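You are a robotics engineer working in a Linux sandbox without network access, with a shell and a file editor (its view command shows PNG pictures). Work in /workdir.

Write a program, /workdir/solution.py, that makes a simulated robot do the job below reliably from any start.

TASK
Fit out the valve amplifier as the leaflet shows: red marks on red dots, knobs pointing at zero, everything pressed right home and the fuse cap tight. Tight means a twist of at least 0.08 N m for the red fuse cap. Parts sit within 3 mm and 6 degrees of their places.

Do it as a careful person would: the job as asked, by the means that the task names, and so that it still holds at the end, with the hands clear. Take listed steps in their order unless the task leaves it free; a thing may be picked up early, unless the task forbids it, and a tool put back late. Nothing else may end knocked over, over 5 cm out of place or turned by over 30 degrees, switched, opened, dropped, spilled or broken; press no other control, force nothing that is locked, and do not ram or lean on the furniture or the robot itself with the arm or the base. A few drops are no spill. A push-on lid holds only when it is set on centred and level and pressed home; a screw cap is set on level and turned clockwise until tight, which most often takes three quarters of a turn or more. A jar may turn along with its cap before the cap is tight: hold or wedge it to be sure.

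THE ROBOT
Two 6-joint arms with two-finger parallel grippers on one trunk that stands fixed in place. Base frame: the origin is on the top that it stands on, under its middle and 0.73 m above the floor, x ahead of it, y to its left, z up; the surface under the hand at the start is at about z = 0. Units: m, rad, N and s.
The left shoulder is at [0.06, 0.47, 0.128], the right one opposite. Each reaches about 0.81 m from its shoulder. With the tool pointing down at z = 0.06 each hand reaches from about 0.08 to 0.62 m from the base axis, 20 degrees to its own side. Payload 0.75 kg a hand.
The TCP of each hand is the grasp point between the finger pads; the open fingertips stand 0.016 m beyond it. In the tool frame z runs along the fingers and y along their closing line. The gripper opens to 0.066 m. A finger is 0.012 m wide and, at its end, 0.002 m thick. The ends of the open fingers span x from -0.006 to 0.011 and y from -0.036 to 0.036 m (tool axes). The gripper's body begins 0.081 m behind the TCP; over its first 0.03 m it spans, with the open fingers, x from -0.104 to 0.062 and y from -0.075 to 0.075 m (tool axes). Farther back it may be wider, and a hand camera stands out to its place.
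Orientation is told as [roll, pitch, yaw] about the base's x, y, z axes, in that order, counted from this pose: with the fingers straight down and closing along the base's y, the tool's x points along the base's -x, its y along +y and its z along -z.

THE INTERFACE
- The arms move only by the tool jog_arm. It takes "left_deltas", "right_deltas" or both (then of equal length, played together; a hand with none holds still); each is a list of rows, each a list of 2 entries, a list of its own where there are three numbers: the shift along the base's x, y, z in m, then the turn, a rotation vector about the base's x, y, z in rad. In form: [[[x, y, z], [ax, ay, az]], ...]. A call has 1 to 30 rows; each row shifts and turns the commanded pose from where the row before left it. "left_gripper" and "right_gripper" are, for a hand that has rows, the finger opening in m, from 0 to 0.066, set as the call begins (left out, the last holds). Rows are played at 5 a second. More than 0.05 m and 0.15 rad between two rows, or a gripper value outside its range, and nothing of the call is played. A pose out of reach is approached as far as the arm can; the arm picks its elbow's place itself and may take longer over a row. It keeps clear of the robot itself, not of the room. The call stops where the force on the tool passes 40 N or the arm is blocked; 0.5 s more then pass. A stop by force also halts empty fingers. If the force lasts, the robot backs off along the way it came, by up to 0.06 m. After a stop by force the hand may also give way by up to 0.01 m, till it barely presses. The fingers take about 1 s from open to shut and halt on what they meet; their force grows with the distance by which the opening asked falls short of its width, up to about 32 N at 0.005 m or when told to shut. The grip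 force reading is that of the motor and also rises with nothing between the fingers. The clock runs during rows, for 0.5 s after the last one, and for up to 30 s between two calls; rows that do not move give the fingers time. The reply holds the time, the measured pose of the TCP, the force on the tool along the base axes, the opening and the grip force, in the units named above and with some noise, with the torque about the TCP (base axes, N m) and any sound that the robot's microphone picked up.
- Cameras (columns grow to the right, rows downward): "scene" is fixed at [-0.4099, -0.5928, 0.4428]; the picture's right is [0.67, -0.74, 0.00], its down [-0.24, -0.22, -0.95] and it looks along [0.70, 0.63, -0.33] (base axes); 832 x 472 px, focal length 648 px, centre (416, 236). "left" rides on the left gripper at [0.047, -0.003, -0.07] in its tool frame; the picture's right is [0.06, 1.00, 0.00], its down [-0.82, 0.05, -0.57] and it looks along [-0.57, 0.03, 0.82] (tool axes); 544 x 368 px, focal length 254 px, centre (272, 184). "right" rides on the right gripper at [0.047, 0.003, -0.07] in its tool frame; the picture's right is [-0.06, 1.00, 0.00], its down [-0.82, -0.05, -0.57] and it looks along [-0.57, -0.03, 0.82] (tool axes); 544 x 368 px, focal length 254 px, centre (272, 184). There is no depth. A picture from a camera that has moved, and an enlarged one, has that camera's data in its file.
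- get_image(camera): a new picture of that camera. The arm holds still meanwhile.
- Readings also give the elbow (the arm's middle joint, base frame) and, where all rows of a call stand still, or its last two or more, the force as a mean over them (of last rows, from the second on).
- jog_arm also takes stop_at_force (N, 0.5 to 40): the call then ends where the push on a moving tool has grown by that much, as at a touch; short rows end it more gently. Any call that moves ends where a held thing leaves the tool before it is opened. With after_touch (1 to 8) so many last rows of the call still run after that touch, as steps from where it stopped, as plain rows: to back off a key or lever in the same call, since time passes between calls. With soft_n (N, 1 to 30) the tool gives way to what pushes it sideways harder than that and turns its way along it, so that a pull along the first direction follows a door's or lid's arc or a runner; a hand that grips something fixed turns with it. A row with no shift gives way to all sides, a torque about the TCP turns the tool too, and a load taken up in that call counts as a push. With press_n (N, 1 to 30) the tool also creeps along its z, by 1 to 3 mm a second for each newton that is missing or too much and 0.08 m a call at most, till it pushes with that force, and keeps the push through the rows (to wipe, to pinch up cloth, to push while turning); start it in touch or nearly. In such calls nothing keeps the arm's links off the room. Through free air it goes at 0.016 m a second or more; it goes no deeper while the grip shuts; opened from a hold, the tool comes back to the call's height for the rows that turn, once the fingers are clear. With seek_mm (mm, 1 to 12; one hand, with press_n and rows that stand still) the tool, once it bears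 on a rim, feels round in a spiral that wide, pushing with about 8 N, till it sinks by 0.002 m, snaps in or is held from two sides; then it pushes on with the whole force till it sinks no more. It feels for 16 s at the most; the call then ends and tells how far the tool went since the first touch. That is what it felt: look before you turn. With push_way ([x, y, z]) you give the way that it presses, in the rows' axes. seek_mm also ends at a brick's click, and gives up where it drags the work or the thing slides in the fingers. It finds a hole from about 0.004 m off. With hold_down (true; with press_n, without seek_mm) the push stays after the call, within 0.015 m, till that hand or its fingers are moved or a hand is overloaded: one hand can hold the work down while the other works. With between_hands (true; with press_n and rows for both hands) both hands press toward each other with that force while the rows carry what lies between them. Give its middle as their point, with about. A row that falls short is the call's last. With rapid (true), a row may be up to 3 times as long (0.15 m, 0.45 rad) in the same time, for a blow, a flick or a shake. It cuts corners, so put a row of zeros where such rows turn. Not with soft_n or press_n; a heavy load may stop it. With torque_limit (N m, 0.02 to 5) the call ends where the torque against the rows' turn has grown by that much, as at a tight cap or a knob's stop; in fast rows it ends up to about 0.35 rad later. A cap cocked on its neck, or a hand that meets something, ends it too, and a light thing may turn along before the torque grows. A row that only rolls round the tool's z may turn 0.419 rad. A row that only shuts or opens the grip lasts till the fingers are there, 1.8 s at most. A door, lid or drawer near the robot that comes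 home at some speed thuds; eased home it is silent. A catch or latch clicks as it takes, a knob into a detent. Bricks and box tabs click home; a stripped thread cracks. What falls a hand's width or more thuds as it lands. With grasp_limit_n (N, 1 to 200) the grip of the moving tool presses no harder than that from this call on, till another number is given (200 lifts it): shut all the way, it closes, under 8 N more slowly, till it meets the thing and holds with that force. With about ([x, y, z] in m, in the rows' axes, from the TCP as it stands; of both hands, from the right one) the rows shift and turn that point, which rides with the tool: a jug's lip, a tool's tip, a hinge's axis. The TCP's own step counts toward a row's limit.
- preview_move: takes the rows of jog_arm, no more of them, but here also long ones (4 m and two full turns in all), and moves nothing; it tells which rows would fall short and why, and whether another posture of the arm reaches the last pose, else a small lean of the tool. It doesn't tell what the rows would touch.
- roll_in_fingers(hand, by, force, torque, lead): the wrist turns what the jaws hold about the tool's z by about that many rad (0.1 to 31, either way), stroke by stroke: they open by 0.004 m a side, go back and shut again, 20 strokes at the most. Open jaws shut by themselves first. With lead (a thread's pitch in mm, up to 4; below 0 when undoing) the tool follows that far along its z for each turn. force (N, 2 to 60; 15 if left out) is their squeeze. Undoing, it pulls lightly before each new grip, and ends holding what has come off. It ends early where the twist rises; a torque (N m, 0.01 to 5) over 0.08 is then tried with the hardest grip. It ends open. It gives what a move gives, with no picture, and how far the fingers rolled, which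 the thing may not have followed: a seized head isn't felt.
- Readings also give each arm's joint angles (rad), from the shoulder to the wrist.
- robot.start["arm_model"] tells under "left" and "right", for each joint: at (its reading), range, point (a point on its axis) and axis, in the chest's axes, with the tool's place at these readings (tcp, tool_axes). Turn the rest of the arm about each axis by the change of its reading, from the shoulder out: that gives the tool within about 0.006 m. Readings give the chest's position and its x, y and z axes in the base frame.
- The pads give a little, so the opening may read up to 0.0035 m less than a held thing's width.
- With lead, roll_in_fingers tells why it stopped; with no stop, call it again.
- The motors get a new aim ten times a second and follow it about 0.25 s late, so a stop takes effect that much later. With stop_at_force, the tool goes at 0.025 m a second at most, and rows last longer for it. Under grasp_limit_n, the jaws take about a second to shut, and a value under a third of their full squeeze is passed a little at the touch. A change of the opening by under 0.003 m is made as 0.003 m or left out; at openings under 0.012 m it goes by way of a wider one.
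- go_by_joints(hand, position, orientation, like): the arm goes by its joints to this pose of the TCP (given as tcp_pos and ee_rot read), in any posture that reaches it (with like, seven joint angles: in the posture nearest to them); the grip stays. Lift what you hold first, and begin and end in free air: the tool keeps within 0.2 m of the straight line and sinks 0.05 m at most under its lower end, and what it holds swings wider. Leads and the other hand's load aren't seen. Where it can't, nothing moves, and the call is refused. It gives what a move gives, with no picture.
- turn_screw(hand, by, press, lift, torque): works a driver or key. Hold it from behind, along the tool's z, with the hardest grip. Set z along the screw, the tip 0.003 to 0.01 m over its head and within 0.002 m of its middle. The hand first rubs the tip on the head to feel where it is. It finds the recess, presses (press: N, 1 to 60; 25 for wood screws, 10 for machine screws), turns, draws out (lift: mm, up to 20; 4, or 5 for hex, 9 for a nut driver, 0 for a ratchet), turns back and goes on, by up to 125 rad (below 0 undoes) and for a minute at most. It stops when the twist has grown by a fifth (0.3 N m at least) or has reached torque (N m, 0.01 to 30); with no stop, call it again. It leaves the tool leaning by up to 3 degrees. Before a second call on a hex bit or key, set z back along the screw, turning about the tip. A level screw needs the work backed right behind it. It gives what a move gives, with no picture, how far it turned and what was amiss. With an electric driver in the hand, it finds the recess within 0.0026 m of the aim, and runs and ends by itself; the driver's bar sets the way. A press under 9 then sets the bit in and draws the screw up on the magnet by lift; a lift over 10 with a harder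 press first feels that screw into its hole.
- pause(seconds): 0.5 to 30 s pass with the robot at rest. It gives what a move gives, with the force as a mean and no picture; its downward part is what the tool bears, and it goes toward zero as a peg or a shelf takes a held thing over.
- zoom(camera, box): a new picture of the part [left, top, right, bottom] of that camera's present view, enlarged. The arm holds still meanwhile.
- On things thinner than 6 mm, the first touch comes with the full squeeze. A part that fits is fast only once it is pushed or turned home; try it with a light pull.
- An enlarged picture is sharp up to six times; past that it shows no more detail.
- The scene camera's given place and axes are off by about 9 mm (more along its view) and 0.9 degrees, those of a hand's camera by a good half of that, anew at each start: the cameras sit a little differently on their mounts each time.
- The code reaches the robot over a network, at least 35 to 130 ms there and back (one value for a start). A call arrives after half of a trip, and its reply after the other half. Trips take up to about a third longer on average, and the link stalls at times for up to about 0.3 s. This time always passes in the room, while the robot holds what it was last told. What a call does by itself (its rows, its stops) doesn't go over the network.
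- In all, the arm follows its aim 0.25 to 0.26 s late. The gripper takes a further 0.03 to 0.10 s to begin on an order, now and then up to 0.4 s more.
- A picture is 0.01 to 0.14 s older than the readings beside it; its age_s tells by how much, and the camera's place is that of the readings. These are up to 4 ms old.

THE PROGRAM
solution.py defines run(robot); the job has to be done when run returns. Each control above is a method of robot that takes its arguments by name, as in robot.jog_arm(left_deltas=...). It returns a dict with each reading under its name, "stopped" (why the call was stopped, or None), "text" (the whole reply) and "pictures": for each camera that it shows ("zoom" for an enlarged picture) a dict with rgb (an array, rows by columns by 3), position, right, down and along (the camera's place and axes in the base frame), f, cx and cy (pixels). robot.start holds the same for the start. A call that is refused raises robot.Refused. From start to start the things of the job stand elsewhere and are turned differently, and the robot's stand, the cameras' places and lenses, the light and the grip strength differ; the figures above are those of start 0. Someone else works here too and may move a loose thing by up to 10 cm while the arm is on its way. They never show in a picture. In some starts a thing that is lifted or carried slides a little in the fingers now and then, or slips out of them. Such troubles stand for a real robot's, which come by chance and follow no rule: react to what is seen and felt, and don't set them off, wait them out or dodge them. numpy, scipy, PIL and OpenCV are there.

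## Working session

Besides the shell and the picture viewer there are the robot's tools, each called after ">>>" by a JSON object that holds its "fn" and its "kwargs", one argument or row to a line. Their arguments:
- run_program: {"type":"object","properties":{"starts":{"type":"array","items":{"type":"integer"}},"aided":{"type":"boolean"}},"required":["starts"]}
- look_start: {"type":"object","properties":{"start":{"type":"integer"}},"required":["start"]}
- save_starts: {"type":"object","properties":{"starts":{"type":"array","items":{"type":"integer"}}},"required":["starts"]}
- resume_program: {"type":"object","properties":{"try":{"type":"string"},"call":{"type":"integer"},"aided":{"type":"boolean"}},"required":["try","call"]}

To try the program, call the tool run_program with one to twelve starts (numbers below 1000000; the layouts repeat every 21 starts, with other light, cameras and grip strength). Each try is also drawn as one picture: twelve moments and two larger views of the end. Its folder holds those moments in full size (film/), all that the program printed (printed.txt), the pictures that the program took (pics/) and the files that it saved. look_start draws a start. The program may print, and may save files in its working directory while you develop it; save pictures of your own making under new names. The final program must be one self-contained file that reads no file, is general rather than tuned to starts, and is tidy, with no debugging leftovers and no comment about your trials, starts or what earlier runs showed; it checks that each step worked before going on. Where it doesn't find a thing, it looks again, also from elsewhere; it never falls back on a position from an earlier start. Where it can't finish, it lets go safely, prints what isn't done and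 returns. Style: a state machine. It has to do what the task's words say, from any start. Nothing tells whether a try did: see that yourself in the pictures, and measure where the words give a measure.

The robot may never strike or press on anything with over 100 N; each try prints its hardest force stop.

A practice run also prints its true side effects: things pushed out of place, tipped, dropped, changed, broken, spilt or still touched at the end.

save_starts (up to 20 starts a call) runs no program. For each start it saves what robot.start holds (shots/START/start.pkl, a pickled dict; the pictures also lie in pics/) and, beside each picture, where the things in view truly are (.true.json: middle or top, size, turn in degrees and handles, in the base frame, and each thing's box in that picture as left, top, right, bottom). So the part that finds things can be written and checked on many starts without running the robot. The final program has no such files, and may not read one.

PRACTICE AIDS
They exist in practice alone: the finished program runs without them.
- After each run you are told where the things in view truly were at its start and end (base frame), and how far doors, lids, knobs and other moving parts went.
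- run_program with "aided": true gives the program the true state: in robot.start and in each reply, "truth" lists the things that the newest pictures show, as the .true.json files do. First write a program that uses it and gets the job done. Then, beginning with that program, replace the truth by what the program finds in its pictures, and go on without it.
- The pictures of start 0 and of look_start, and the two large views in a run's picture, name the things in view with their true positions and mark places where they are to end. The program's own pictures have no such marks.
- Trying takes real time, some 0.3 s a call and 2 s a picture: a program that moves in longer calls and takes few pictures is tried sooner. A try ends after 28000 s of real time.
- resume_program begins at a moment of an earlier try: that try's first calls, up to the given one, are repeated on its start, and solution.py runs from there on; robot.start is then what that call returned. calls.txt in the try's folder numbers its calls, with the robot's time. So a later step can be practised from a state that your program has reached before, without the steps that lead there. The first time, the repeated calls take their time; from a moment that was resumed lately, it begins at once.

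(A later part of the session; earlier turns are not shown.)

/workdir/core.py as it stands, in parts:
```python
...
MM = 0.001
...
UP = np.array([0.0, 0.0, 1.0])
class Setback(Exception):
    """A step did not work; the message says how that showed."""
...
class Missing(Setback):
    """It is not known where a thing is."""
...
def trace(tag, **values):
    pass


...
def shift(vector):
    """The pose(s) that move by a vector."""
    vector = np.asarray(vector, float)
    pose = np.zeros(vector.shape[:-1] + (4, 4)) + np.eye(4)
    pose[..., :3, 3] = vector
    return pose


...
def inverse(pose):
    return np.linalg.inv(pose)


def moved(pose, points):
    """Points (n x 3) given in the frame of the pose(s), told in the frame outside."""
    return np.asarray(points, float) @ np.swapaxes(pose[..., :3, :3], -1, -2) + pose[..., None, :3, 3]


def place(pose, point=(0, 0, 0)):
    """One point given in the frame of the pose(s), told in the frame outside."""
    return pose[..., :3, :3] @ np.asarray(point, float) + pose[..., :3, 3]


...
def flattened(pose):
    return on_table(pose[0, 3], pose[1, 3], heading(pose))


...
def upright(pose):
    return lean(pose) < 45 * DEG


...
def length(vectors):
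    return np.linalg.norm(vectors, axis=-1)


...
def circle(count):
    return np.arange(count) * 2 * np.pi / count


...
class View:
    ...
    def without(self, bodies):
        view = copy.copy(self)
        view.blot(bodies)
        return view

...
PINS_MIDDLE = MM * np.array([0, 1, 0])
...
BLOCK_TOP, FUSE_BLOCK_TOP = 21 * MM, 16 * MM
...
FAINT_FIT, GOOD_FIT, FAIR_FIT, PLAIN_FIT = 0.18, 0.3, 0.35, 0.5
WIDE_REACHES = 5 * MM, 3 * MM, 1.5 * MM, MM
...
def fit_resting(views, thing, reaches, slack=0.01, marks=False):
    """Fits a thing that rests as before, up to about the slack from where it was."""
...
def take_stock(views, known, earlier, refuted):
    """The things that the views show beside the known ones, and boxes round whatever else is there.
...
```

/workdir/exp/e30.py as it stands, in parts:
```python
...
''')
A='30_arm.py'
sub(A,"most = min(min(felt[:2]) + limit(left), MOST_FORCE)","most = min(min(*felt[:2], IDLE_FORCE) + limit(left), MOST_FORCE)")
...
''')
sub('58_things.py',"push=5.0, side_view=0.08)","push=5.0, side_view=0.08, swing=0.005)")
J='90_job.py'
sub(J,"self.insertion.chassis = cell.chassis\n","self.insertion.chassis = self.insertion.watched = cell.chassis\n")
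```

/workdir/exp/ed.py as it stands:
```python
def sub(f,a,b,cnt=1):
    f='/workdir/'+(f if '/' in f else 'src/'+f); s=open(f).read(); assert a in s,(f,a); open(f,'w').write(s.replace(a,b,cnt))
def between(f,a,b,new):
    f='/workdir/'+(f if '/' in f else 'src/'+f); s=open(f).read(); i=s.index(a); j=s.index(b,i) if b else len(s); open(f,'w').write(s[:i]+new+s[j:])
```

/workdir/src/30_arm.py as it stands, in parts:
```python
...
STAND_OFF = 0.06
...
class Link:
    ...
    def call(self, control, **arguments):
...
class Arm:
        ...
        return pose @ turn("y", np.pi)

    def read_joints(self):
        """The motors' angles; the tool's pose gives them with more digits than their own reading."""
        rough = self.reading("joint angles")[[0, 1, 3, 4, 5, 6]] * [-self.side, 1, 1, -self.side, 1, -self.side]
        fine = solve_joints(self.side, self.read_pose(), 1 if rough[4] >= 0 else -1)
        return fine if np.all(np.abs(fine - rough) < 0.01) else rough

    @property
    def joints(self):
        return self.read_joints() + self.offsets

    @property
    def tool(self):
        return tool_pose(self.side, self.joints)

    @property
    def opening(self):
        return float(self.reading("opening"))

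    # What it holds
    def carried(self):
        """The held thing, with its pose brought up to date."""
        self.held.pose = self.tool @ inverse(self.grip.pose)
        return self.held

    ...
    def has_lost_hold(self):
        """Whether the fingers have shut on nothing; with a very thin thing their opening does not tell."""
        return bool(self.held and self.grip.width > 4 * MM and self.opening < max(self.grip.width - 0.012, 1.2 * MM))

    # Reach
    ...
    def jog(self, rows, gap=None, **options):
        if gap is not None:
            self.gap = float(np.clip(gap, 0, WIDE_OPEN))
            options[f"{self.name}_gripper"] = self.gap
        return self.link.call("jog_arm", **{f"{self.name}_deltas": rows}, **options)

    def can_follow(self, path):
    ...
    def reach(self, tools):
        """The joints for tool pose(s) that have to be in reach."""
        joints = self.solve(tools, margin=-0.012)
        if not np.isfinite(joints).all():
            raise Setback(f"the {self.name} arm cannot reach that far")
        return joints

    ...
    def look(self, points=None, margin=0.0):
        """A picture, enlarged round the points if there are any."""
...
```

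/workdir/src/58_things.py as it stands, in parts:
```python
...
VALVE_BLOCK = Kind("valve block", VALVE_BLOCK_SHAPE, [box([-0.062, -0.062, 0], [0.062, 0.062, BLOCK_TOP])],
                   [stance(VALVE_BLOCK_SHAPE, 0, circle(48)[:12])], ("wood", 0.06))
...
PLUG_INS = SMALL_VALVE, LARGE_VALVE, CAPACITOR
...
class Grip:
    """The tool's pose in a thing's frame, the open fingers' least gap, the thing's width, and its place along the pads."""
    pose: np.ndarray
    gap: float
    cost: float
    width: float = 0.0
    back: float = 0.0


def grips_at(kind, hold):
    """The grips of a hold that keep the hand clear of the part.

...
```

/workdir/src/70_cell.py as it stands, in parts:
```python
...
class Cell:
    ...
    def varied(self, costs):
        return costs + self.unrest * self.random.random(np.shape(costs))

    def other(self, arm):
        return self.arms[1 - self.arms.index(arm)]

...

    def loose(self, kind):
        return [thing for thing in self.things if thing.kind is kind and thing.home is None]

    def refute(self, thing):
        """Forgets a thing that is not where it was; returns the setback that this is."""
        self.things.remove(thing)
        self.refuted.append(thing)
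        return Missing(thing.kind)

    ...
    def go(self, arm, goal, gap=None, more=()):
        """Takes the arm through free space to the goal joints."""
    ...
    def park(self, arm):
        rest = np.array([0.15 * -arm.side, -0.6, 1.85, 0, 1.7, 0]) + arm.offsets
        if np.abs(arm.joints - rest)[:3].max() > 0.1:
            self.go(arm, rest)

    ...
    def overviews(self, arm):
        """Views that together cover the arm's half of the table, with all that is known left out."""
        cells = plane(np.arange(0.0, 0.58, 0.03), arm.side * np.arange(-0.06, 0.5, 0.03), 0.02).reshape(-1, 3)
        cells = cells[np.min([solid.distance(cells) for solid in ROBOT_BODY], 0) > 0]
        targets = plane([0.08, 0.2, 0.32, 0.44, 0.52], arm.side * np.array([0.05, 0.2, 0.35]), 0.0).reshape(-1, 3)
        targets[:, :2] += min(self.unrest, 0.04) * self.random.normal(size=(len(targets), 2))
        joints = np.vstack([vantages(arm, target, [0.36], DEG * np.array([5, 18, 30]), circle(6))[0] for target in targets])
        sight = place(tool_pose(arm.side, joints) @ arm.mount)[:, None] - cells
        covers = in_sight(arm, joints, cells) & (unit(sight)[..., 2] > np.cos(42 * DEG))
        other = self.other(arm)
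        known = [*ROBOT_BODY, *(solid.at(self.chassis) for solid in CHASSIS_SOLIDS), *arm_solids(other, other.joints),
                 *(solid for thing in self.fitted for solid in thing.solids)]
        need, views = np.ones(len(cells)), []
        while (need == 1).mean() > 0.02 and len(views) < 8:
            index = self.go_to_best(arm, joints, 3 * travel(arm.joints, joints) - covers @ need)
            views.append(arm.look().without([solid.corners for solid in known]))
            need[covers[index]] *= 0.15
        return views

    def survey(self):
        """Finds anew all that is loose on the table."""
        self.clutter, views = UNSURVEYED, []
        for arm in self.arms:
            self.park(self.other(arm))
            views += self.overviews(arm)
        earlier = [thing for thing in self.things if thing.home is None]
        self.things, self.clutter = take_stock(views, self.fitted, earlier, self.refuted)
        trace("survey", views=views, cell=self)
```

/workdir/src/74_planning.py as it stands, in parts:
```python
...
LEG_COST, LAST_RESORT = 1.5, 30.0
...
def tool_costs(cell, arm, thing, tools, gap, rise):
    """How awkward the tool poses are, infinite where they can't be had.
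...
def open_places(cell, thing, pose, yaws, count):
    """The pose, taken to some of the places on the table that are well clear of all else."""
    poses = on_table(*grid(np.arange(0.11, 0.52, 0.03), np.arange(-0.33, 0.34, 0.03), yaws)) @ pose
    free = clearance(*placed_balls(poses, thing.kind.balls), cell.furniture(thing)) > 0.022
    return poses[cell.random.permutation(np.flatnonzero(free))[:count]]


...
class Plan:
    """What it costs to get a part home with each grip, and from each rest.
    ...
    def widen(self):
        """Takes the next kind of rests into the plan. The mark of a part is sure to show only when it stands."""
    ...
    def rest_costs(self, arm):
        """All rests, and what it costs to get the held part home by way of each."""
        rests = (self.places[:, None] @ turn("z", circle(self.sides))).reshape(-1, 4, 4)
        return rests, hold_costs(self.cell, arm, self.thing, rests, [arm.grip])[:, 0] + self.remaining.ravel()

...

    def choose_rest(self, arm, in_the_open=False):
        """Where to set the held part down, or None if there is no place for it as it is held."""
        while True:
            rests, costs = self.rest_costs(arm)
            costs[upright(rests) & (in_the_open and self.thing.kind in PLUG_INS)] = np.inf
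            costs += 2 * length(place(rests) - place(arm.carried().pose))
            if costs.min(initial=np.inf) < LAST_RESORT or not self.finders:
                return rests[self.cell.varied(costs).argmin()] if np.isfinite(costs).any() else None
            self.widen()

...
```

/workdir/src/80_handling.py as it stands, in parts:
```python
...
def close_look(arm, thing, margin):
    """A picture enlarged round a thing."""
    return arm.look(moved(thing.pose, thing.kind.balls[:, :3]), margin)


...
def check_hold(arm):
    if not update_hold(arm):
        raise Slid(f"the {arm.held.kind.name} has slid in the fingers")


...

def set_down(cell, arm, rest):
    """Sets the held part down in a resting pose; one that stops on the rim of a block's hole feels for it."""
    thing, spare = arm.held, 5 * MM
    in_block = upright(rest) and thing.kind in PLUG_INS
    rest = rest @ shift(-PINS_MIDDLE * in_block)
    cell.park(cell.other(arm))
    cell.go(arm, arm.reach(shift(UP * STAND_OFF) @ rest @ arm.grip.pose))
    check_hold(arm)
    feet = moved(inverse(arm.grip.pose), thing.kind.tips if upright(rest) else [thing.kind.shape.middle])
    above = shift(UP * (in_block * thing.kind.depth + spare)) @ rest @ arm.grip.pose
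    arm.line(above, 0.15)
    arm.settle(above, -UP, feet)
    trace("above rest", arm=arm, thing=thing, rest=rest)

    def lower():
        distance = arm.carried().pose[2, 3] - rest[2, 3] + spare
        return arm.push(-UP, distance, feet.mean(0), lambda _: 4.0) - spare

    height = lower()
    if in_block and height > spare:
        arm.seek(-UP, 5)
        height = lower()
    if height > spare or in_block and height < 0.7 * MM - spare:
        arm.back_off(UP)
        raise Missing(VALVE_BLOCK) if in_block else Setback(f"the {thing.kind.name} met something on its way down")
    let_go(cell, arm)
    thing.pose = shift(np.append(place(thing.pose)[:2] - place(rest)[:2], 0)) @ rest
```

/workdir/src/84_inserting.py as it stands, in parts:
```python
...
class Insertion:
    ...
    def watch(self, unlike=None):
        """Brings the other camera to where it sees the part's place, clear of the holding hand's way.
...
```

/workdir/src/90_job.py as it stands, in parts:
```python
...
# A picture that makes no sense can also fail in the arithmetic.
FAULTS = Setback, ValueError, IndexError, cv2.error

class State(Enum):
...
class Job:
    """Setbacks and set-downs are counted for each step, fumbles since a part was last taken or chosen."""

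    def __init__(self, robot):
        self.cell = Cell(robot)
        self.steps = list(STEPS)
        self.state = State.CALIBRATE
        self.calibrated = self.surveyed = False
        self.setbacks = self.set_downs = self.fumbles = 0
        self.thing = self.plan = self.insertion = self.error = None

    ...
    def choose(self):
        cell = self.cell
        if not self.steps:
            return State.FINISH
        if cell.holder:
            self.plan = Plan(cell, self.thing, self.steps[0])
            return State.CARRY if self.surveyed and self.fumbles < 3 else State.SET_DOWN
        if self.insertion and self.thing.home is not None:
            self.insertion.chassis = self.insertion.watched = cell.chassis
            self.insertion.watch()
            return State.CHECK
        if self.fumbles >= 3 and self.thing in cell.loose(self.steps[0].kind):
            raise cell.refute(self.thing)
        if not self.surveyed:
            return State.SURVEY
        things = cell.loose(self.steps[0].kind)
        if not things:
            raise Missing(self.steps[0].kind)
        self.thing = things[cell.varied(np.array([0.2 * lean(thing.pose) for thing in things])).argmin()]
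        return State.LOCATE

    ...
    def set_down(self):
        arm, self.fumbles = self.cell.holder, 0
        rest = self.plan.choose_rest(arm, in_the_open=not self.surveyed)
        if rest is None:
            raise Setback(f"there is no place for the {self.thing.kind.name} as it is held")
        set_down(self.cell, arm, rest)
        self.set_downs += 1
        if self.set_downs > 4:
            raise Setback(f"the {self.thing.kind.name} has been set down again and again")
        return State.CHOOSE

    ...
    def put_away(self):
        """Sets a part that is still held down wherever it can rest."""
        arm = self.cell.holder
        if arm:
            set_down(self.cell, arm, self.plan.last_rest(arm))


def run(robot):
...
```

```bash
cd /workdir/exp && cat > e31.py <<'EOF'
from ed import *
H='80_handling.py'
between(H,'def set_down(cell, arm, rest):','    feet = moved','''def correct_for_block(cell, arm, rest):
    """The rest in the valve block as the hand that holds a part over it sees it."""
    block, = cell.loose(VALVE_BLOCK)
    view = close_look(arm, block, 0.01).without([body for thing in cell.things if thing.kind in PLUG_INS for body in thing.bodies])
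    fit = fit_resting([view], block, WIDE_REACHES[:3], 4 * MM)
    trace("block", view=view, thing=block, fit=fit)
    if fit.amount.sum() < 0.12:
        return rest
    if fit.score < GOOD_FIT:
        raise Missing(VALVE_BLOCK)
    change, block.pose = flattened(fit.pose) @ inverse(flattened(block.pose)), fit.pose
    return change @ rest


def set_down(cell, arm, rest):
    """Sets the held part down in a resting pose; one that stops on the rim of a block's hole feels for it."""
    thing, spare = arm.held, 5 * MM
    in_block = thing.kind in PLUG_INS and upright(rest) and np.isclose(rest[2, 3], BLOCK_TOP)
    rest = rest @ shift(-PINS_MIDDLE * in_block)
    cell.park(cell.other(arm))
    cell.go(arm, arm.reach(shift(UP * STAND_OFF) @ rest @ arm.grip.pose))
    check_hold(arm)
    if in_block:
        rest = correct_for_block(cell, arm, rest)
''')
P='74_planning.py'
between(P,'    def choose_rest(self',None,'''    def choose_rest(self, arm, in_the_open):
        """Where to set the held part down; as it hangs now if it has no better rest."""
        while True:
            rests, costs = self.rest_costs(arm)
            costs[upright(rests) & (in_the_open and self.thing.kind in PLUG_INS)] = np.inf
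            costs += 2 * length(place(rests) - place(arm.carried().pose))
            if costs.min(initial=np.inf) < LAST_RESORT or not self.finders:
                return rests[self.cell.varied(costs).argmin()] if np.isfinite(costs).any() else self.last_rest(arm)
            self.widen()

    def last_rest(self, arm):
        pose = shift(-arm.carried().middle) @ arm.held.pose
        pose[2, 3] -= moved(pose, self.thing.kind.shape.corners)[:, 2].min()
        places = open_places(self.cell, self.thing, pose, circle(12), 300)
        costs = tool_costs(self.cell, arm, self.thing, places @ arm.grip.pose, arm.grip.gap, STAND_OFF)
        if not np.isfinite(costs).any():
            raise Setback(f"there is no place for the {self.thing.kind.name} as it is held")
        return places[self.cell.varied(costs + length(place(places)[:, :2] - [0.3, 0])).argmin()]
''')
C='70_cell.py'
sub(C,'''    def loose(self, kind):''','''    @property
    def in_hand(self):
        return [arm.carried() for arm in self.arms if arm.held]

    def loose(self, kind):''')
sub(C,'''            views.append(arm.look().without([solid.corners for solid in known]))
''','''            loads = [solid for thing in self.in_hand for solid in thing.solids]
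            views.append(arm.look().without([solid.corners for solid in known + loads]))
''')
sub(C,'''        earlier = [thing for thing in self.things if thing.home is None]
        self.things, self.clutter = take_stock(views, self.fitted, earlier, self.refuted)
''','''        known = self.fitted + self.in_hand
        earlier = [thing for thing in self.things if thing not in known]
        self.things, self.clutter = take_stock(views, known, earlier, self.refuted)
''')
J='90_job.py'
sub(J,"FAULTS = Setback, ValueError, IndexError, cv2.error","FAULTS = Setback, ValueError, IndexError, TypeError, ArithmeticError, cv2.error")
sub(J,'"""Setbacks and set-downs are counted for each step, fumbles since a part was last taken or chosen."""',
 '"""Setbacks and set-downs are counted for each step, fumbles and lowerings since a part was last taken."""')
sub(J,"        self.setbacks = self.set_downs = self.fumbles = 0\n        self.thing","        self.setbacks = self.set_downs = self.fumbles = self.lowerings = 0\n        self.thing")
between(J,'''        if cell.holder:
            self.plan = Plan(cell, self.thing, self.steps[0])''','        things = cell.loose','''        if self.insertion and self.thing.home is not None:
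            self.insertion.chassis = self.insertion.watched = cell.chassis
            self.insertion.watch()
            return State.CHECK
        if self.fumbles >= 3 and not cell.holder and self.thing in cell.loose(self.steps[0].kind):
            raise cell.refute(self.thing)
        if not self.surveyed:
            return State.SURVEY
        if cell.holder:
            self.plan = Plan(cell, self.thing, self.steps[0])
            return State.CARRY if self.fumbles < 3 else State.SET_DOWN
''')
sub(J,"        self.fumbles = 0\n        return State.CARRY","        self.fumbles = self.lowerings = 0\n        return State.CARRY")
between(J,"        arm, self.fumbles = self.cell.holder, 0","        self.set_downs += 1",'''        arm = self.cell.holder
        self.lowerings += 1
        set_down(self.cell, arm, self.plan.choose_rest(arm, in_the_open=self.lowerings > 3))
        self.fumbles = 0
''')
sub(J,"self.plan.last_rest(arm))","self.plan.choose_rest(arm, in_the_open=True))")
A='30_arm.py'
sub(A,'''        """Whether the fingers have shut on nothing; with a very thin thing their opening does not tell."""
        return bool(self.held and self.grip.width > 4 * MM and self.opening < max(self.grip.width - 0.012, 1.2 * MM))
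''','''        """Whether the held thing has left the fingers; with a very thin one their opening does not tell."""
        return bool(self.held) and (self.grip.lost or 4 * MM < self.grip.width and self.opening < max(self.grip.width - 0.012, 1.2 * MM))
''')
sub(A,'''        return self.link.call("jog_arm", **{f"{self.name}_deltas": rows}, **options)
''','''        reply = self.link.call("jog_arm", **{f"{self.name}_deltas": rows}, **options)
        if self.held and "left the tool" in str(reply["stopped"]):
            self.grip.lost = True
        return reply
''')
sub('58_things.py',"    back: float = 0.0\n\n\ndef grips_at","    back: float = 0.0\n    lost: bool = False\n\n\ndef grips_at")
EOF
python3 e31.py; cd ..; python3 build.py x && python3 -c "import solution" && wc -l solution.py && cp solution.py bak/solution_first.py; cp dev_full.py solution.py; sed -n '/def choose(self)/,/def locate/p' src/90_job.py
```

```text
2907 lines
stripped 2875
2875 solution.py
    def choose(self):
        cell = self.cell
        if not self.steps:
            return State.FINISH
        if self.insertion and self.thing.home is not None:
            self.insertion.chassis = self.insertion.watched = cell.chassis
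            self.insertion.watch()
            return State.CHECK
        if self.fumbles >= 3 and not cell.holder and self.thing in cell.loose(self.steps[0].kind):
            raise cell.refute(self.thing)
        if not self.surveyed:
            return State.SURVEY
        if cell.holder:
            self.plan = Plan(cell, self.thing, self.steps[0])
            return State.CARRY if self.fumbles < 3 else State.SET_DOWN
        things = cell.loose(self.steps[0].kind)
        if not things:
            raise Missing(self.steps[0].kind)
        self.thing = things[cell.varied(np.array([0.2 * lean(thing.pose) for thing in things])).argmin()]
        return State.LOCATE

    def locate(self):
```

>>> {"fn": "run_program", "kwargs": {
  "starts": [55,56,57,58,59,60,61,62,63,64],
  "aided": true
}}

```text
start 55: the program ran to its end; ended at 1011 s after 755 calls; force stops 0; side effects: none; picture: runs/030_start55/film.png
truly, at the start (base frame, m): amplifier chassis middle [0.32, 0.02, 0.048], turned -90.0 degrees; ceramic fuse middle [0.168, -0.1, 0.021], turned -128.0 degrees; small valve middle [0.18, 0.363, 0.015], turned -24.0 degrees; small valve middle [0.182, 0.171, 0.015], turned -151.0 degrees; large valve middle [0.377, 0.288, 0.059], turned -69.0 degrees; blue can capacitor middle [0.445, 0.117, 0.017], turned -22.0 degrees; red fuse cap middle [0.252, -0.268, 0.011], turned -9.0 degrees; large cream knob middle [0.113, -0.009, 0.01], turned 112.0 degrees; small cream knob middle [0.194, -0.024, 0.01], turned -107.0 degrees; valve guard middle [0.396, -0.254, 0.032], turned 115.0 degrees; beech valve block middle [0.331, 0.296, 0.011], turned -54.0 degrees; beech fuse block middle [0.168, -0.1, 0.008], turned -128.0 degrees; leaflet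 middle [0.584, 0.02, 0.133], turned -90.0 degrees; green dotted key middle [0.365, -0.398, 0.009], turned -89.0 degrees; purple dotted key middle [0.365, -0.452, 0.009], turned -90.0 degrees; black key middle [0.22, -0.445, 0.015], turned -89.0 degrees
truly, at the end (base frame, m): amplifier chassis middle [0.32, 0.02, 0.048], turned -90.0 degrees; ceramic fuse middle [0.168, -0.1, 0.021], turned -128.0 degrees; small valve middle [0.346, 0.124, 0.08], turned -91.0 degrees; small valve middle [0.346, 0.076, 0.08], turned -91.0 degrees; large valve middle [0.346, 0.024, 0.089], turned -90.0 degrees; blue can capacitor middle [0.445, 0.117, 0.017], turned -22.0 degrees; red fuse cap middle [0.252, -0.268, 0.011], turned -9.0 degrees; large cream knob middle [0.113, -0.009, 0.01], turned 112.0 degrees; small cream knob middle [0.194, -0.024, 0.01], turned -107.0 degrees; valve guard middle [0.396, -0.254, 0.032], turned 115.0 degrees; black key middle [0.22, -0.445, 0.015], turned -89.0 degrees; purple dotted key middle [0.365, -0.452, 0.009], turned -90.0 degrees; green dotted key middle [0.365, -0.398, 0.009], turned -89.0 degrees; orange dotted key middle [0.365, -0.506, 0.009], turned -91.0 degrees; blue dotted key middle [0.365, -0.56, 0.009], turned -89.0 degrees; beech valve block middle [0.331, 0.296, 0.011], turned -54.0 degrees

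start 56: the program ran to its end; ended at 1736 s after 1189 calls; force stops 0; side effects: none; picture: runs/030_start56/film.png
truly, at the start (base frame, m): amplifier chassis middle [0.25, -0.015, 0.048], turned 0.0 degrees; ceramic fuse middle [0.25, -0.229, 0.021], turned -62.0 degrees; small valve middle [0.111, 0.288, 0.015], turned -175.0 degrees; small valve middle [0.29, 0.246, 0.05], turned -110.0 degrees; large valve middle [0.406, 0.228, 0.018], turned 101.0 degrees; blue can capacitor middle [0.293, 0.134, 0.017], turned 136.0 degrees; red fuse cap middle [0.174, -0.249, 0.011], turned -36.0 degrees; valve guard middle [0.398, -0.275, 0.032], turned 127.0 degrees; beech valve block middle [0.317, 0.285, 0.011], turned -80.0 degrees; leaflet middle [0.563, 0.061, 0.133], turned -90.0 degrees; beech fuse block middle [0.25, -0.229, 0.008], turned -62.0 degrees; green dotted key middle [0.365, -0.398, 0.009], turned -89.0 degrees; purple dotted key middle [0.365, -0.452, 0.009], turned -90.0 degrees
truly, at the end (base frame, m): amplifier chassis middle [0.251, -0.015, 0.048], turned 0.0 degrees; small valve middle [0.194, 0.011, 0.08], turned -1.0 degrees; small valve middle [0.146, 0.011, 0.08], turned 0.0 degrees; large valve middle [0.247, 0.011, 0.089], turned 1.0 degrees; blue can capacitor middle [0.306, 0.024, 0.074], turned 0.0 degrees; red fuse cap middle [0.363, -0.056, 0.064], turned 11.0 degrees; large cream knob middle [0.171, -0.061, 0.06], turned 2.0 degrees; small cream knob middle [0.241, -0.061, 0.06], turned 0.0 degrees; valve guard middle [0.197, 0.011, 0.11], turned -180.0 degrees; black key middle [0.22, -0.445, 0.015], turned -89.0 degrees; black key middle [0.22, -0.5, 0.015], turned -92.0 degrees; green dotted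 key middle [0.354, -0.414, 0.009], turned -86.0 degrees; purple dotted key middle [0.365, -0.452, 0.009], turned -90.0 degrees; black key middle [0.22, -0.555, 0.015], turned -86.0 degrees; orange dotted key middle [0.365, -0.506, 0.009], turned -91.0 degrees; blue dotted key middle [0.365, -0.56, 0.009], turned -89.0 degrees

start 57: the program ran to its end; ended at 2184 s after 1255 calls; force stops 0; side effects: none; picture: runs/030_start57/film.png
truly, at the start (base frame, m): amplifier chassis middle [0.368, -0.073, 0.048], turned 0.0 degrees; ceramic fuse middle [0.375, -0.223, 0.021], turned -92.0 degrees; small valve middle [0.171, 0.263, 0.015], turned -83.0 degrees; small valve middle [0.244, 0.254, 0.015], turned -166.0 degrees; large valve middle [0.474, 0.257, 0.018], turned -3.0 degrees; blue can capacitor middle [0.439, 0.378, 0.017], turned -91.0 degrees; red fuse cap middle [0.174, -0.168, 0.011], turned 66.0 degrees; large cream knob middle [0.29, 0.155, 0.01], turned -84.0 degrees; small cream knob middle [0.143, 0.081, 0.01], turned 147.0 degrees; valve guard middle [0.232, -0.325, 0.032], turned -18.0 degrees; beech valve block middle [0.355, 0.27, 0.011], turned -90.0 degrees; beech fuse block middle [0.375, -0.223, 0.008], turned -92.0 degrees; leaflet middle [0.634, 0.02, 0.133], turned -90.0 degrees
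truly, at the end (base frame, m): amplifier chassis middle [0.368, -0.073, 0.048], turned 0.0 degrees; ceramic fuse middle [0.375, -0.223, 0.021], turned -92.0 degrees; small valve middle [0.264, -0.048, 0.08], turned -1.0 degrees; small valve middle [0.312, -0.047, 0.08], turned -1.0 degrees; large valve middle [0.364, -0.047, 0.089], turned 0.0 degrees; blue can capacitor middle [0.101, -0.212, 0.039], turned 159.0 degrees; red fuse cap middle [0.174, -0.168, 0.011], turned 66.0 degrees; large cream knob middle [0.29, 0.155, 0.01], turned -84.0 degrees; small cream knob middle [0.143, 0.081, 0.01], turned 147.0 degrees; valve guard middle [0.232, -0.325, 0.032], turned -18.0 degrees; black key middle [0.27, -0.445, 0.015], turned -89.0 degrees; black key middle [0.27, -0.5, 0.015], turned -92.0 degrees; black key middle [0.27, -0.555, 0.015], turned -86.0 degrees; purple dotted key middle [0.415, -0.452, 0.009], turned -90.0 degrees; green dotted key middle [0.415, -0.398, 0.009], turned -89.0 degrees; orange dotted key middle [0.415, -0.506, 0.009], turned -91.0 degrees

start 58: the program ran to its end; ended at 1849 s after 1263 calls; force stops 0; side effects: none; picture: runs/030_start58/film.png
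truly, at the start (base frame, m): amplifier chassis middle [0.341, 0.022, 0.048], turned -91.0 degrees; small valve middle [0.149, 0.25, 0.015], turned 5.0 degrees; small valve middle [0.214, 0.202, 0.015], turned -176.0 degrees; large valve middle [0.338, 0.237, 0.059], turned -105.0 degrees; blue can capacitor middle [0.376, 0.392, 0.017], turned -59.0 degrees; red fuse cap middle [0.31, -0.311, 0.011], turned -2.0 degrees; large cream knob middle [0.086, 0.103, 0.01], turned -68.0 degrees; small cream knob middle [0.185, 0.01, 0.01], turned -120.0 degrees; valve guard middle [0.459, -0.258, 0.032], turned 60.0 degrees; beech valve block middle [0.305, 0.27, 0.011], turned -90.0 degrees; beech fuse block middle [0.203, -0.221, 0.008], turned -106.0 degrees; leaflet middle [0.575, 0.089, 0.133], turned -92.0 degrees; green dotted key middle [0.365, -0.398, 0.009], turned -89.0 degrees; purple dotted key middle [0.365, -0.452, 0.009], turned -90.0 degrees; black key middle [0.22, -0.445, 0.015], turned -89.0 degrees
truly, at the end (base frame, m): amplifier chassis middle [0.341, 0.022, 0.048], turned -91.0 degrees; small valve middle [0.369, 0.125, 0.08], turned -91.0 degrees; small valve middle [0.368, 0.077, 0.08], turned -90.0 degrees; large valve middle [0.367, 0.025, 0.089], turned -90.0 degrees; blue can capacitor middle [0.379, -0.035, 0.074], turned -91.0 degrees; red fuse cap middle [0.298, -0.09, 0.064], turned 131.0 degrees; large cream knob middle [0.296, 0.102, 0.06], turned -90.0 degrees; small cream knob middle [0.295, 0.032, 0.06], turned -95.0 degrees; valve guard middle [0.368, 0.074, 0.11], turned -91.0 degrees; black key middle [0.22, -0.445, 0.015], turned -89.0 degrees; black key middle [0.22, -0.5, 0.015], turned -92.0 degrees; purple dotted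 key middle [0.365, -0.452, 0.009], turned -90.0 degrees; green dotted key middle [0.365, -0.398, 0.009], turned -89.0 degrees; black key middle [0.22, -0.555, 0.015], turned -86.0 degrees; orange dotted key middle [0.365, -0.506, 0.009], turned -91.0 degrees; blue dotted key middle [0.365, -0.56, 0.009], turned -89.0 degrees

start 59: the program ran to its end; ended at 1483 s after 1054 calls; force stops 0; side effects: none; picture: runs/030_start59/film.png
truly, at the start (base frame, m): amplifier chassis middle [0.362, 0.009, 0.048], turned -90.0 degrees; ceramic fuse middle [0.226, -0.199, 0.021], turned -75.0 degrees; small valve middle [0.385, 0.405, 0.015], turned 122.0 degrees; small valve middle [0.272, 0.237, 0.05], turned -120.0 degrees; large valve middle [0.406, 0.265, 0.018], turned 176.0 degrees; blue can capacitor middle [0.109, 0.318, 0.017], turned 160.0 degrees; red fuse cap middle [0.244, -0.265, 0.011], turned 40.0 degrees; small cream knob middle [0.113, 0.158, 0.01], turned -108.0 degrees; valve guard middle [0.373, -0.283, 0.032], turned -85.0 degrees; beech fuse block middle [0.226, -0.199, 0.008], turned -75.0 degrees; beech valve block middle [0.305, 0.27, 0.011], turned -90.0 degrees; leaflet middle [0.567, 0.034, 0.133], turned -91.0 degrees; green dotted key middle [0.365, -0.398, 0.009], turned -89.0 degrees
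truly, at the end (base frame, m): amplifier chassis middle [0.362, 0.009, 0.048], turned -90.0 degrees; small valve middle [0.389, 0.065, 0.08], turned -91.0 degrees; small valve middle [0.389, 0.113, 0.08], turned -90.0 degrees; large valve middle [0.388, 0.013, 0.089], turned -89.0 degrees; blue can capacitor middle [0.401, -0.047, 0.074], turned -90.0 degrees; red fuse cap middle [0.32, -0.103, 0.064], turned -80.0 degrees; large cream knob middle [0.317, 0.089, 0.06], turned -90.0 degrees; small cream knob middle [0.316, 0.019, 0.06], turned -91.0 degrees; valve guard middle [0.389, 0.062, 0.11], turned -90.0 degrees; black key middle [0.22, -0.445, 0.015], turned -89.0 degrees; black key middle [0.22, -0.5, 0.015], turned -92.0 degrees; purple dotted key middle [0.365, -0.452, 0.009], turned -90.0 degrees; green dotted key middle [0.365, -0.398, 0.009], turned -89.0 degrees; orange dotted key middle [0.365, -0.506, 0.009], turned -91.0 degrees; blue dotted key middle [0.365, -0.56, 0.009], turned -89.0 degrees; beech valve block middle [0.303, 0.27, 0.011], turned -89.0 degrees

start 60: the program ran to its end; ended at 1415 s after 964 calls; force stops 0; side effects: none; picture: runs/030_start60/film.png
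truly, at the start (base frame, m): amplifier chassis middle [0.275, 0.038, 0.048], turned 89.0 degrees; small valve middle [0.135, 0.244, 0.015], turned 123.0 degrees; small valve middle [0.272, 0.237, 0.05], turned -120.0 degrees; large valve middle [0.407, 0.245, 0.018], turned -24.0 degrees; blue can capacitor middle [0.406, 0.078, 0.017], turned 14.0 degrees; red fuse cap middle [0.174, -0.286, 0.011], turned 147.0 degrees; large cream knob middle [0.072, 0.074, 0.01], turned 79.0 degrees; small cream knob middle [0.158, 0.129, 0.01], turned -95.0 degrees; valve guard middle [0.368, -0.278, 0.032], turned 71.0 degrees; beech valve block middle [0.305, 0.27, 0.011], turned -90.0 degrees; leaflet middle [0.574, 0.072, 0.133], turned -92.0 degrees; beech fuse block middle [0.143, -0.122, 0.008], turned -55.0 degrees; green dotted key middle [0.365, -0.398, 0.009], turned -89.0 degrees
truly, at the end (base frame, m): amplifier chassis middle [0.275, 0.038, 0.048], turned 89.0 degrees; small valve middle [0.248, -0.018, 0.08], turned 89.0 degrees; small valve middle [0.247, -0.066, 0.08], turned 89.0 degrees; large valve middle [0.249, 0.034, 0.089], turned 88.0 degrees; blue can capacitor middle [0.238, 0.094, 0.074], turned 89.0 degrees; red fuse cap middle [0.319, 0.149, 0.064], turned 103.0 degrees; large cream knob middle [0.319, -0.043, 0.06], turned 88.0 degrees; small cream knob middle [0.321, 0.027, 0.06], turned 88.0 degrees; valve guard middle [0.248, -0.015, 0.11], turned -91.0 degrees; black key middle [0.22, -0.445, 0.015], turned -89.0 degrees; black key middle [0.22, -0.5, 0.015], turned -92.0 degrees; purple dotted key middle [0.365, -0.452, 0.009], turned -90.0 degrees; black key middle [0.22, -0.555, 0.015], turned -86.0 degrees; green dotted key middle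 [0.365, -0.398, 0.009], turned -89.0 degrees; orange dotted key middle [0.365, -0.506, 0.009], turned -91.0 degrees; blue dotted key middle [0.365, -0.56, 0.009], turned -89.0 degrees

start 61: the program ran to its end; ended at 1122 s after 757 calls; force stops 0; side effects: none; picture: runs/030_start61/film.png
truly, at the start (base frame, m): amplifier chassis middle [0.299, 0.033, 0.048], turned -93.0 degrees; ceramic fuse middle [0.236, -0.184, 0.021], turned -81.0 degrees; small valve middle [0.165, 0.326, 0.015], turned -96.0 degrees; small valve middle [0.272, 0.237, 0.05], turned -120.0 degrees; large valve middle [0.442, 0.245, 0.018], turned 84.0 degrees; blue can capacitor middle [0.44, 0.046, 0.017], turned -51.0 degrees; red fuse cap middle [0.16, -0.233, 0.011], turned 171.0 degrees; large cream knob middle [0.1, 0.058, 0.01], turned -7.0 degrees; valve guard middle [0.386, -0.245, 0.032], turned -98.0 degrees; beech valve block middle [0.305, 0.27, 0.011], turned -90.0 degrees; beech fuse block middle [0.236, -0.184, 0.008], turned -81.0 degrees; leaflet middle [0.584, 0.02, 0.133], turned -90.0 degrees; green dotted key middle [0.365, -0.398, 0.009], turned -89.0 degrees; purple dotted key middle [0.365, -0.452, 0.009], turned -90.0 degrees
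truly, at the end (base frame, m): amplifier chassis middle [0.299, 0.033, 0.048], turned -93.0 degrees; small valve middle [0.328, 0.087, 0.08], turned -93.0 degrees; small valve middle [0.33, 0.135, 0.08], turned -94.0 degrees; large valve middle [0.326, 0.036, 0.089], turned -92.0 degrees; blue can capacitor middle [0.335, -0.025, 0.074], turned -93.0 degrees; red fuse cap middle [0.252, -0.077, 0.067], turned 125.0 degrees; large cream knob middle [0.1, 0.058, 0.01], turned -7.0 degrees; small cream knob middle [0.166, -0.015, 0.01], turned -123.0 degrees; valve guard middle [0.386, -0.245, 0.032], turned -98.0 degrees; black key middle [0.22, -0.445, 0.015], turned -89.0 degrees; black key middle [0.22, -0.5, 0.015], turned -92.0 degrees; purple dotted key middle [0.365, -0.452, 0.009], turned -90.0 degrees; black key middle [0.22, -0.555, 0.015], turned -86.0 degrees; green dotted key middle [0.365, -0.398, 0.009], turned -89.0 degrees; orange dotted key middle [0.365, -0.506, 0.009], turned -91.0 degrees; blue dotted key middle [0.365, -0.56, 0.009], turned -89.0 degrees

start 62: the program ran to its end; ended at 1307 s after 969 calls; force stops 0; side effects: none; picture: runs/030_start62/film.png
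truly, at the start (base frame, m): amplifier chassis middle [0.297, 0.029, 0.048], turned 177.0 degrees; ceramic fuse middle [0.225, -0.12, 0.021], turned -94.0 degrees; small valve middle [0.37, 0.362, 0.05], turned -110.0 degrees; small valve middle [0.215, 0.296, 0.015], turned 131.0 degrees; large valve middle [0.325, 0.158, 0.018], turned -109.0 degrees; red fuse cap middle [0.196, -0.212, 0.011], turned 144.0 degrees; small cream knob middle [0.069, 0.086, 0.01], turned 5.0 degrees; valve guard middle [0.324, -0.228, 0.032], turned -96.0 degrees; beech valve block middle [0.374, 0.315, 0.011], turned -130.0 degrees; beech fuse block middle [0.225, -0.12, 0.008], turned -94.0 degrees; leaflet middle [0.578, -0.027, 0.133], turned -91.0 degrees
truly, at the end (base frame, m): amplifier chassis middle [0.297, 0.029, 0.048], turned 177.0 degrees; ceramic fuse middle [0.28, 0.156, 0.016], turned -64.0 degrees; small valve middle [0.4, -0.003, 0.08], turned 178.0 degrees; small valve middle [0.352, -0.001, 0.08], turned 177.0 degrees; large valve middle [0.3, 0.002, 0.089], turned 176.0 degrees; blue can capacitor middle [0.239, -0.006, 0.074], turned 177.0 degrees; red fuse cap middle [0.196, -0.212, 0.011], turned 144.0 degrees; large cream knob middle [0.166, 0.201, 0.01], turned -139.0 degrees; small cream knob middle [0.069, 0.086, 0.01], turned 5.0 degrees; valve guard middle [0.324, -0.228, 0.032], turned -96.0 degrees; purple dotted key middle [0.365, -0.452, 0.009], turned -90.0 degrees; green dotted key middle [0.365, -0.398, 0.009], turned -89.0 degrees; orange dotted key middle [0.365, -0.506, 0.009], turned -91.0 degrees; blue dotted key middle [0.365, -0.56, 0.009], turned -89.0 degrees; beech valve block middle [0.37, 0.316, 0.011], turned -130.0 degrees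; piano case middle [0.317, -0.72, 0.021], turned -90.0 degrees

start 63: the program ran to its end; ended at 1468 s after 1029 calls; force stops 0; side effects: none; picture: runs/030_start63/film.png
truly, at the start (base frame, m): amplifier chassis middle [0.266, -0.027, 0.048], turned 5.0 degrees; small valve middle [0.262, 0.395, 0.015], turned -65.0 degrees; small valve middle [0.2, 0.278, 0.015], turned -8.0 degrees; large valve middle [0.355, 0.233, 0.059], turned -102.0 degrees; blue can capacitor middle [0.47, 0.301, 0.017], turned -174.0 degrees; red fuse cap middle [0.202, -0.296, 0.011], turned 122.0 degrees; large cream knob middle [0.06, 0.183, 0.01], turned -142.0 degrees; small cream knob middle [0.109, 0.122, 0.01], turned 1.0 degrees; valve guard middle [0.38, -0.244, 0.032], turned 57.0 degrees; beech valve block middle [0.321, 0.265, 0.011], turned -87.0 degrees; leaflet middle [0.584, 0.02, 0.133], turned -90.0 degrees; beech fuse block middle [0.212, -0.198, 0.008], turned -58.0 degrees; green dotted key middle [0.365, -0.398, 0.009], turned -89.0 degrees
truly, at the end (base frame, m): amplifier chassis middle [0.266, -0.027, 0.048], turned 5.0 degrees; small valve middle [0.208, -0.006, 0.08], turned 4.0 degrees; small valve middle [0.16, -0.01, 0.08], turned 4.0 degrees; large valve middle [0.26, -0.001, 0.089], turned 4.0 degrees; blue can capacitor middle [0.319, 0.015, 0.074], turned 5.0 degrees; red fuse cap middle [0.381, -0.06, 0.064], turned -158.0 degrees; large cream knob middle [0.19, -0.079, 0.06], turned 5.0 degrees; small cream knob middle [0.259, -0.074, 0.06], turned 4.0 degrees; valve guard middle [0.211, -0.005, 0.11], turned -175.0 degrees; black key middle [0.22, -0.445, 0.015], turned -89.0 degrees; black key middle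 [0.22, -0.5, 0.015], turned -92.0 degrees; purple dotted key middle [0.365, -0.452, 0.009], turned -90.0 degrees; black key middle [0.22, -0.555, 0.015], turned -86.0 degrees; green dotted key middle [0.365, -0.398, 0.009], turned -89.0 degrees; orange dotted key middle [0.365, -0.506, 0.009], turned -91.0 degrees; blue dotted key middle [0.365, -0.56, 0.009], turned -89.0 degrees

start 64: the program ran to its end; ended at 2127 s after 1462 calls; force stops 0; side effects: none; picture: runs/030_start64/film.png
truly, at the start (base frame, m): amplifier chassis middle [0.405, 0.061, 0.048], turned -91.0 degrees; ceramic fuse middle [0.235, -0.033, 0.021], turned -81.0 degrees; small valve middle [0.374, 0.458, 0.015], turned 133.0 degrees; small valve middle [0.177, 0.303, 0.015], turned 7.0 degrees; large valve middle [0.466, 0.329, 0.059], turned -109.0 degrees; blue can capacitor middle [0.259, 0.253, 0.017], turned -123.0 degrees; red fuse cap middle [0.283, -0.178, 0.011], turned 102.0 degrees; large cream knob middle [0.103, 0.105, 0.01], turned -159.0 degrees; small cream knob middle [0.163, 0.105, 0.01], turned 103.0 degrees; valve guard middle [0.47, -0.245, 0.032], turned 2.0 degrees; orange dotted key middle [0.415, -0.456, 0.009], turned -91.0 degrees; blue dotted key middle [0.415, -0.51, 0.009], turned -89.0 degrees; purple dotted key middle [0.415, -0.402, 0.009], turned -90.0 degrees; black key middle [0.27, -0.45, 0.015], turned -92.0 degrees; green dotted key middle [0.415, -0.348, 0.009], turned -89.0 degrees; black key middle [0.27, -0.395, 0.015], turned -89.0 degrees
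truly, at the end (base frame, m): amplifier chassis middle [0.405, 0.061, 0.048], turned -91.0 degrees; small valve middle [0.433, 0.164, 0.08], turned -92.0 degrees; small valve middle [0.432, 0.116, 0.08], turned -90.0 degrees; large valve middle [0.431, 0.064, 0.089], turned -92.0 degrees; blue can capacitor middle [0.443, 0.004, 0.074], turned -91.0 degrees; red fuse cap middle [0.362, -0.051, 0.064], turned -123.0 degrees; large cream knob middle [0.36, 0.141, 0.06], turned -89.0 degrees; small cream knob middle [0.36, 0.071, 0.06], turned -91.0 degrees; valve guard middle [0.432, 0.113, 0.11], turned -91.0 degrees; black key middle [0.27, -0.45, 0.015], turned -92.0 degrees; black key middle [0.27, -0.395, 0.015], turned -89.0 degrees; black key middle [0.27, -0.505, 0.015], turned -86.0 degrees; orange dotted key middle [0.415, -0.456, 0.009], turned -91.0 degrees; purple dotted key middle [0.415, -0.402, 0.009], turned -90.0 degrees; blue dotted key middle [0.415, -0.51, 0.009], turned -89.0 degrees; green dotted key middle [0.415, -0.348, 0.009], turned -89.0 degrees
```

```bash
cd /workdir && python3 st.py 030 2>&1 | cut -c1-170
```

```text
# 030_start55
   [378|575] SETBACK TAKE Setback no hand can take the capacitor from where it is | take:2783 choose_grip:2050
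   [414|617] SETBACK CHOOSE Missing the capacitor has to be looked for | choose:2756
   [752|1010] PRINT Not done: capacitor, fuse, fuse cap, large knob, small knob, guard
   [755|1010] END cpu 122 rss 321
   done: svalv/L2 svalv/L2 lvalv
# 030_start56
   [152|250] !! stopped in row 3 (left hand): it sank and bears again, or is held from two sides; the commanded pose is now the measured one 
   [521|802] SETBACK LOCATE Missing the fuse has to be looked for | locate:2772 locate:2128
   [574|862] SETBACK TAKE Setback no hand can take the fuse from where it is | take:2783 choose_grip:2050
   [943|1350] SETBACK ALIGN Setback the left arm cannot reach that far | align:2809 align:2493 measure:2447 second_side_views:2414 watch:2355 reach:423
   [1045|1517] SETBACK SET_DOWN Setback the guard met something on its way down | set_down:2799 set_down:2276
   [1057|1543] SETBACK SET_DOWN Slid the guard has slid in the fingers | set_down:2799 set_down:2257 check_hold:2226
   [1186|1735] PRINT All parts are fitted.
   [1189|1735] END cpu 172 rss 328
   done: svalv svalv/L2 lvalv/L3 capac/L2 fuse cap lknob/L2 sknob/L2 guard/L2/P1
# 030_start57
   [192|330] !! stopped in row 3 (left hand): it sank and bears again, or is held from two sides; the commanded pose is now the measured one 
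   [325|498] SETBACK SET_DOWN Slid the large valve has slid in the fingers | set_down:2799 set_down:2257 check_hold:2226
   [570|909] SETBACK ALIGN Setback the capacitor does not come to rest over its place | align:2809 align:2497
   [659|1088] SETBACK SET_DOWN Setback the capacitor has been set down again and again | set_down:2803
   [808|1360] SETBACK ALIGN Setback the chassis is not where it was | align:2809 align:2493 measure:2441 look:2406
   [862|1476] !! stopped in row 8 (left hand): the held thing left the tool; the commanded pose is now the measured one 
   [862|1476] SETBACK TAKE Setback the left arm was held up: stopped in row 8 (left hand): the held thing left the tool; the commanded pose is now the me
   [1198|2080] SETBACK CARRY Slid the capacitor has slid in the fingers | carry:2793 arrive:2478 check_hold:2226
   [1252|2183] PRINT Not done: capacitor, fuse, fuse cap, large knob, small knob, guard
   [1255|2183] END cpu 361 rss 351
   done: svalv/L2 svalv/L2 lvalv/L2/P1
# 030_start58
   [998|1429] SETBACK ALIGN Setback the guard does not come to rest over its place | align:2809 align:2497
   [1072|1549] SETBACK PRESS Setback the guard does not show where the fingers should hold it | press:2813 press:2520 measure:2452
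   [1116|1633] SETBACK ALIGN Setback the guard does not show where the fingers should hold it | align:2809 align:2493 measure:2452
   [1260|1849] PRINT All parts are fitted.
   [1263|1849] END cpu 154 rss 294
    FINAL small knob TRUE [1 -0 0] yaw -4 tilt 0
   done: svalv/L2 svalv/L2 lvalv capac/L2 fuse cap lknob/L2 sknob guard/L3/P1
# 030_start59
   [272|402] SETBACK LOCATE Missing the large valve has to be looked for | locate:2772 locate:2128
   [561|826] !! stopped in row 3 (right hand): it sank and bears again, or is held from two sides; the commanded pose is now the measured one 
   [1051|1483] PRINT All parts are fitted.
   [1054|1483] END cpu 142 rss 341
   done: svalv svalv/L2 lvalv/L2 capac/L3 fuse cap lknob sknob guard/L2
# 030_start60
   [338|525] SETBACK SET_DOWN Setback there is no place for the capacitor as it is held | set_down:2799 choose_rest:2075 last_rest:2084
   [457|709] SETBACK TAKE Setback the fuse does not show before the fingers | take:2784 take:2178 last_look:2168
   [497|766] MOVED beech fuse block [0.143, -0.122, 0.008] -55.0 0 -> [0.141, -0.118, 0.008] -55.0 0
   [961|1415] PRINT All parts are fitted.
   [964|1415] END cpu 165 rss 426
   done: svalv svalv/L2 lvalv capac/L3 fuse cap lknob sknob guard/L3
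# 030_start61
   [538|853] SETBACK TAKE Setback the fingers did not close on the fuse | take:2784 take:2192
   [544|865] MOVED ceramic fuse [0.236, -0.184, 0.021] -81.0 0 -> [0.236, -0.18, 0.021] -77.0 0
   [550|873] MOVED beech fuse block [0.236, -0.184, 0.008] -81.0 0 -> [0.236, -0.179, 0.008] -81.0 0
   [637|980] SETBACK SCREW Setback the left arm cannot reach that far | screw:2831 screw_tight:2647 come_to_cap:2593 reach:423
   [754|1122] PRINT Not done: fuse cap, large knob, small knob, guard
   [757|1122] END cpu 108 rss 335
   done: svalv svalv/L2 lvalv/L2 capac/L3 fuse
# 030_start62
   [247|392] !! stopped in row 3 (left hand): it sank and bears again, or is held from two sides; the commanded pose is now the measured one 
   [405|605] MOVED beech valve block [0.374, 0.315, 0.011] -130.0 0 -> [0.37, 0.316, 0.011] -130.0 0
   [478|716] SETBACK CHECK Setback the chassis is not where it was | check:2838 inspect:2458 look:2406
   [547|815] MOVED beech fuse block [0.225, -0.12, 0.008] -94.0 0 -> [0.221, -0.116, 0.008] -94.0 0
   [565|839] SETBACK TAKE Setback the fuse does not show before the fingers | take:2784 take:2178 last_look:2168
   [572|844] SETBACK LOCATE Missing the fuse has to be looked for | locate:2772 locate:2128
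   [657|941] SETBACK CHOOSE Missing the fuse has to be looked for | choose:2756
   [966|1306] PRINT Not done: fuse, fuse cap, large knob, small knob, guard
   [969|1306] END cpu 128 rss 337
   done: svalv svalv/L2 lvalv/L2 capac/L2/P1
# 030_start63
   [130|221] !! stopped in row 6 (left hand): the held thing left the tool; the commanded pose is now the measured one 
   [130|221] SETBACK TAKE Setback the left arm was held up: stopped in row 6 (left hand): the held thing left the tool; the commanded pose is now the mea
   [448|664] SETBACK CARRY Setback the capacitor does not show where the fingers should hold it | carry:2793 arrive:2484 measure:2452
   [461|686] SETBACK CARRY Slid the capacitor has slid in the fingers | carry:2793 arrive:2478 check_hold:2226
   [982|1410] SETBACK CARRY Slid the guard has slid in the fingers | carry:2793 arrive:2478 check_hold:2226
   [1026|1468] PRINT All parts are fitted.
   [1029|1468] END cpu 132 rss 307
   done: svalv svalv lvalv capac/L2 fuse cap lknob/L2/P2 sknob/L2 guard
# 030_start64
   [582|935] SETBACK PRESS Setback the capacitor does not show where the fingers should hold it | press:2813 press:2520 measure:2452
   [625|994] SETBACK SET_DOWN Missing the valve block has to be looked for | set_down:2799 set_down:2276
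   [852|1318] SETBACK LOCATE Missing the capacitor has to be looked for | locate:2772 locate:2128
   [1459|2127] PRINT All parts are fitted.
   [1462|2127] END cpu 171 rss 406
   done: svalv/L3 svalv/L2 lvalv capac/L4 fuse cap lknob sknob guard/L2
```

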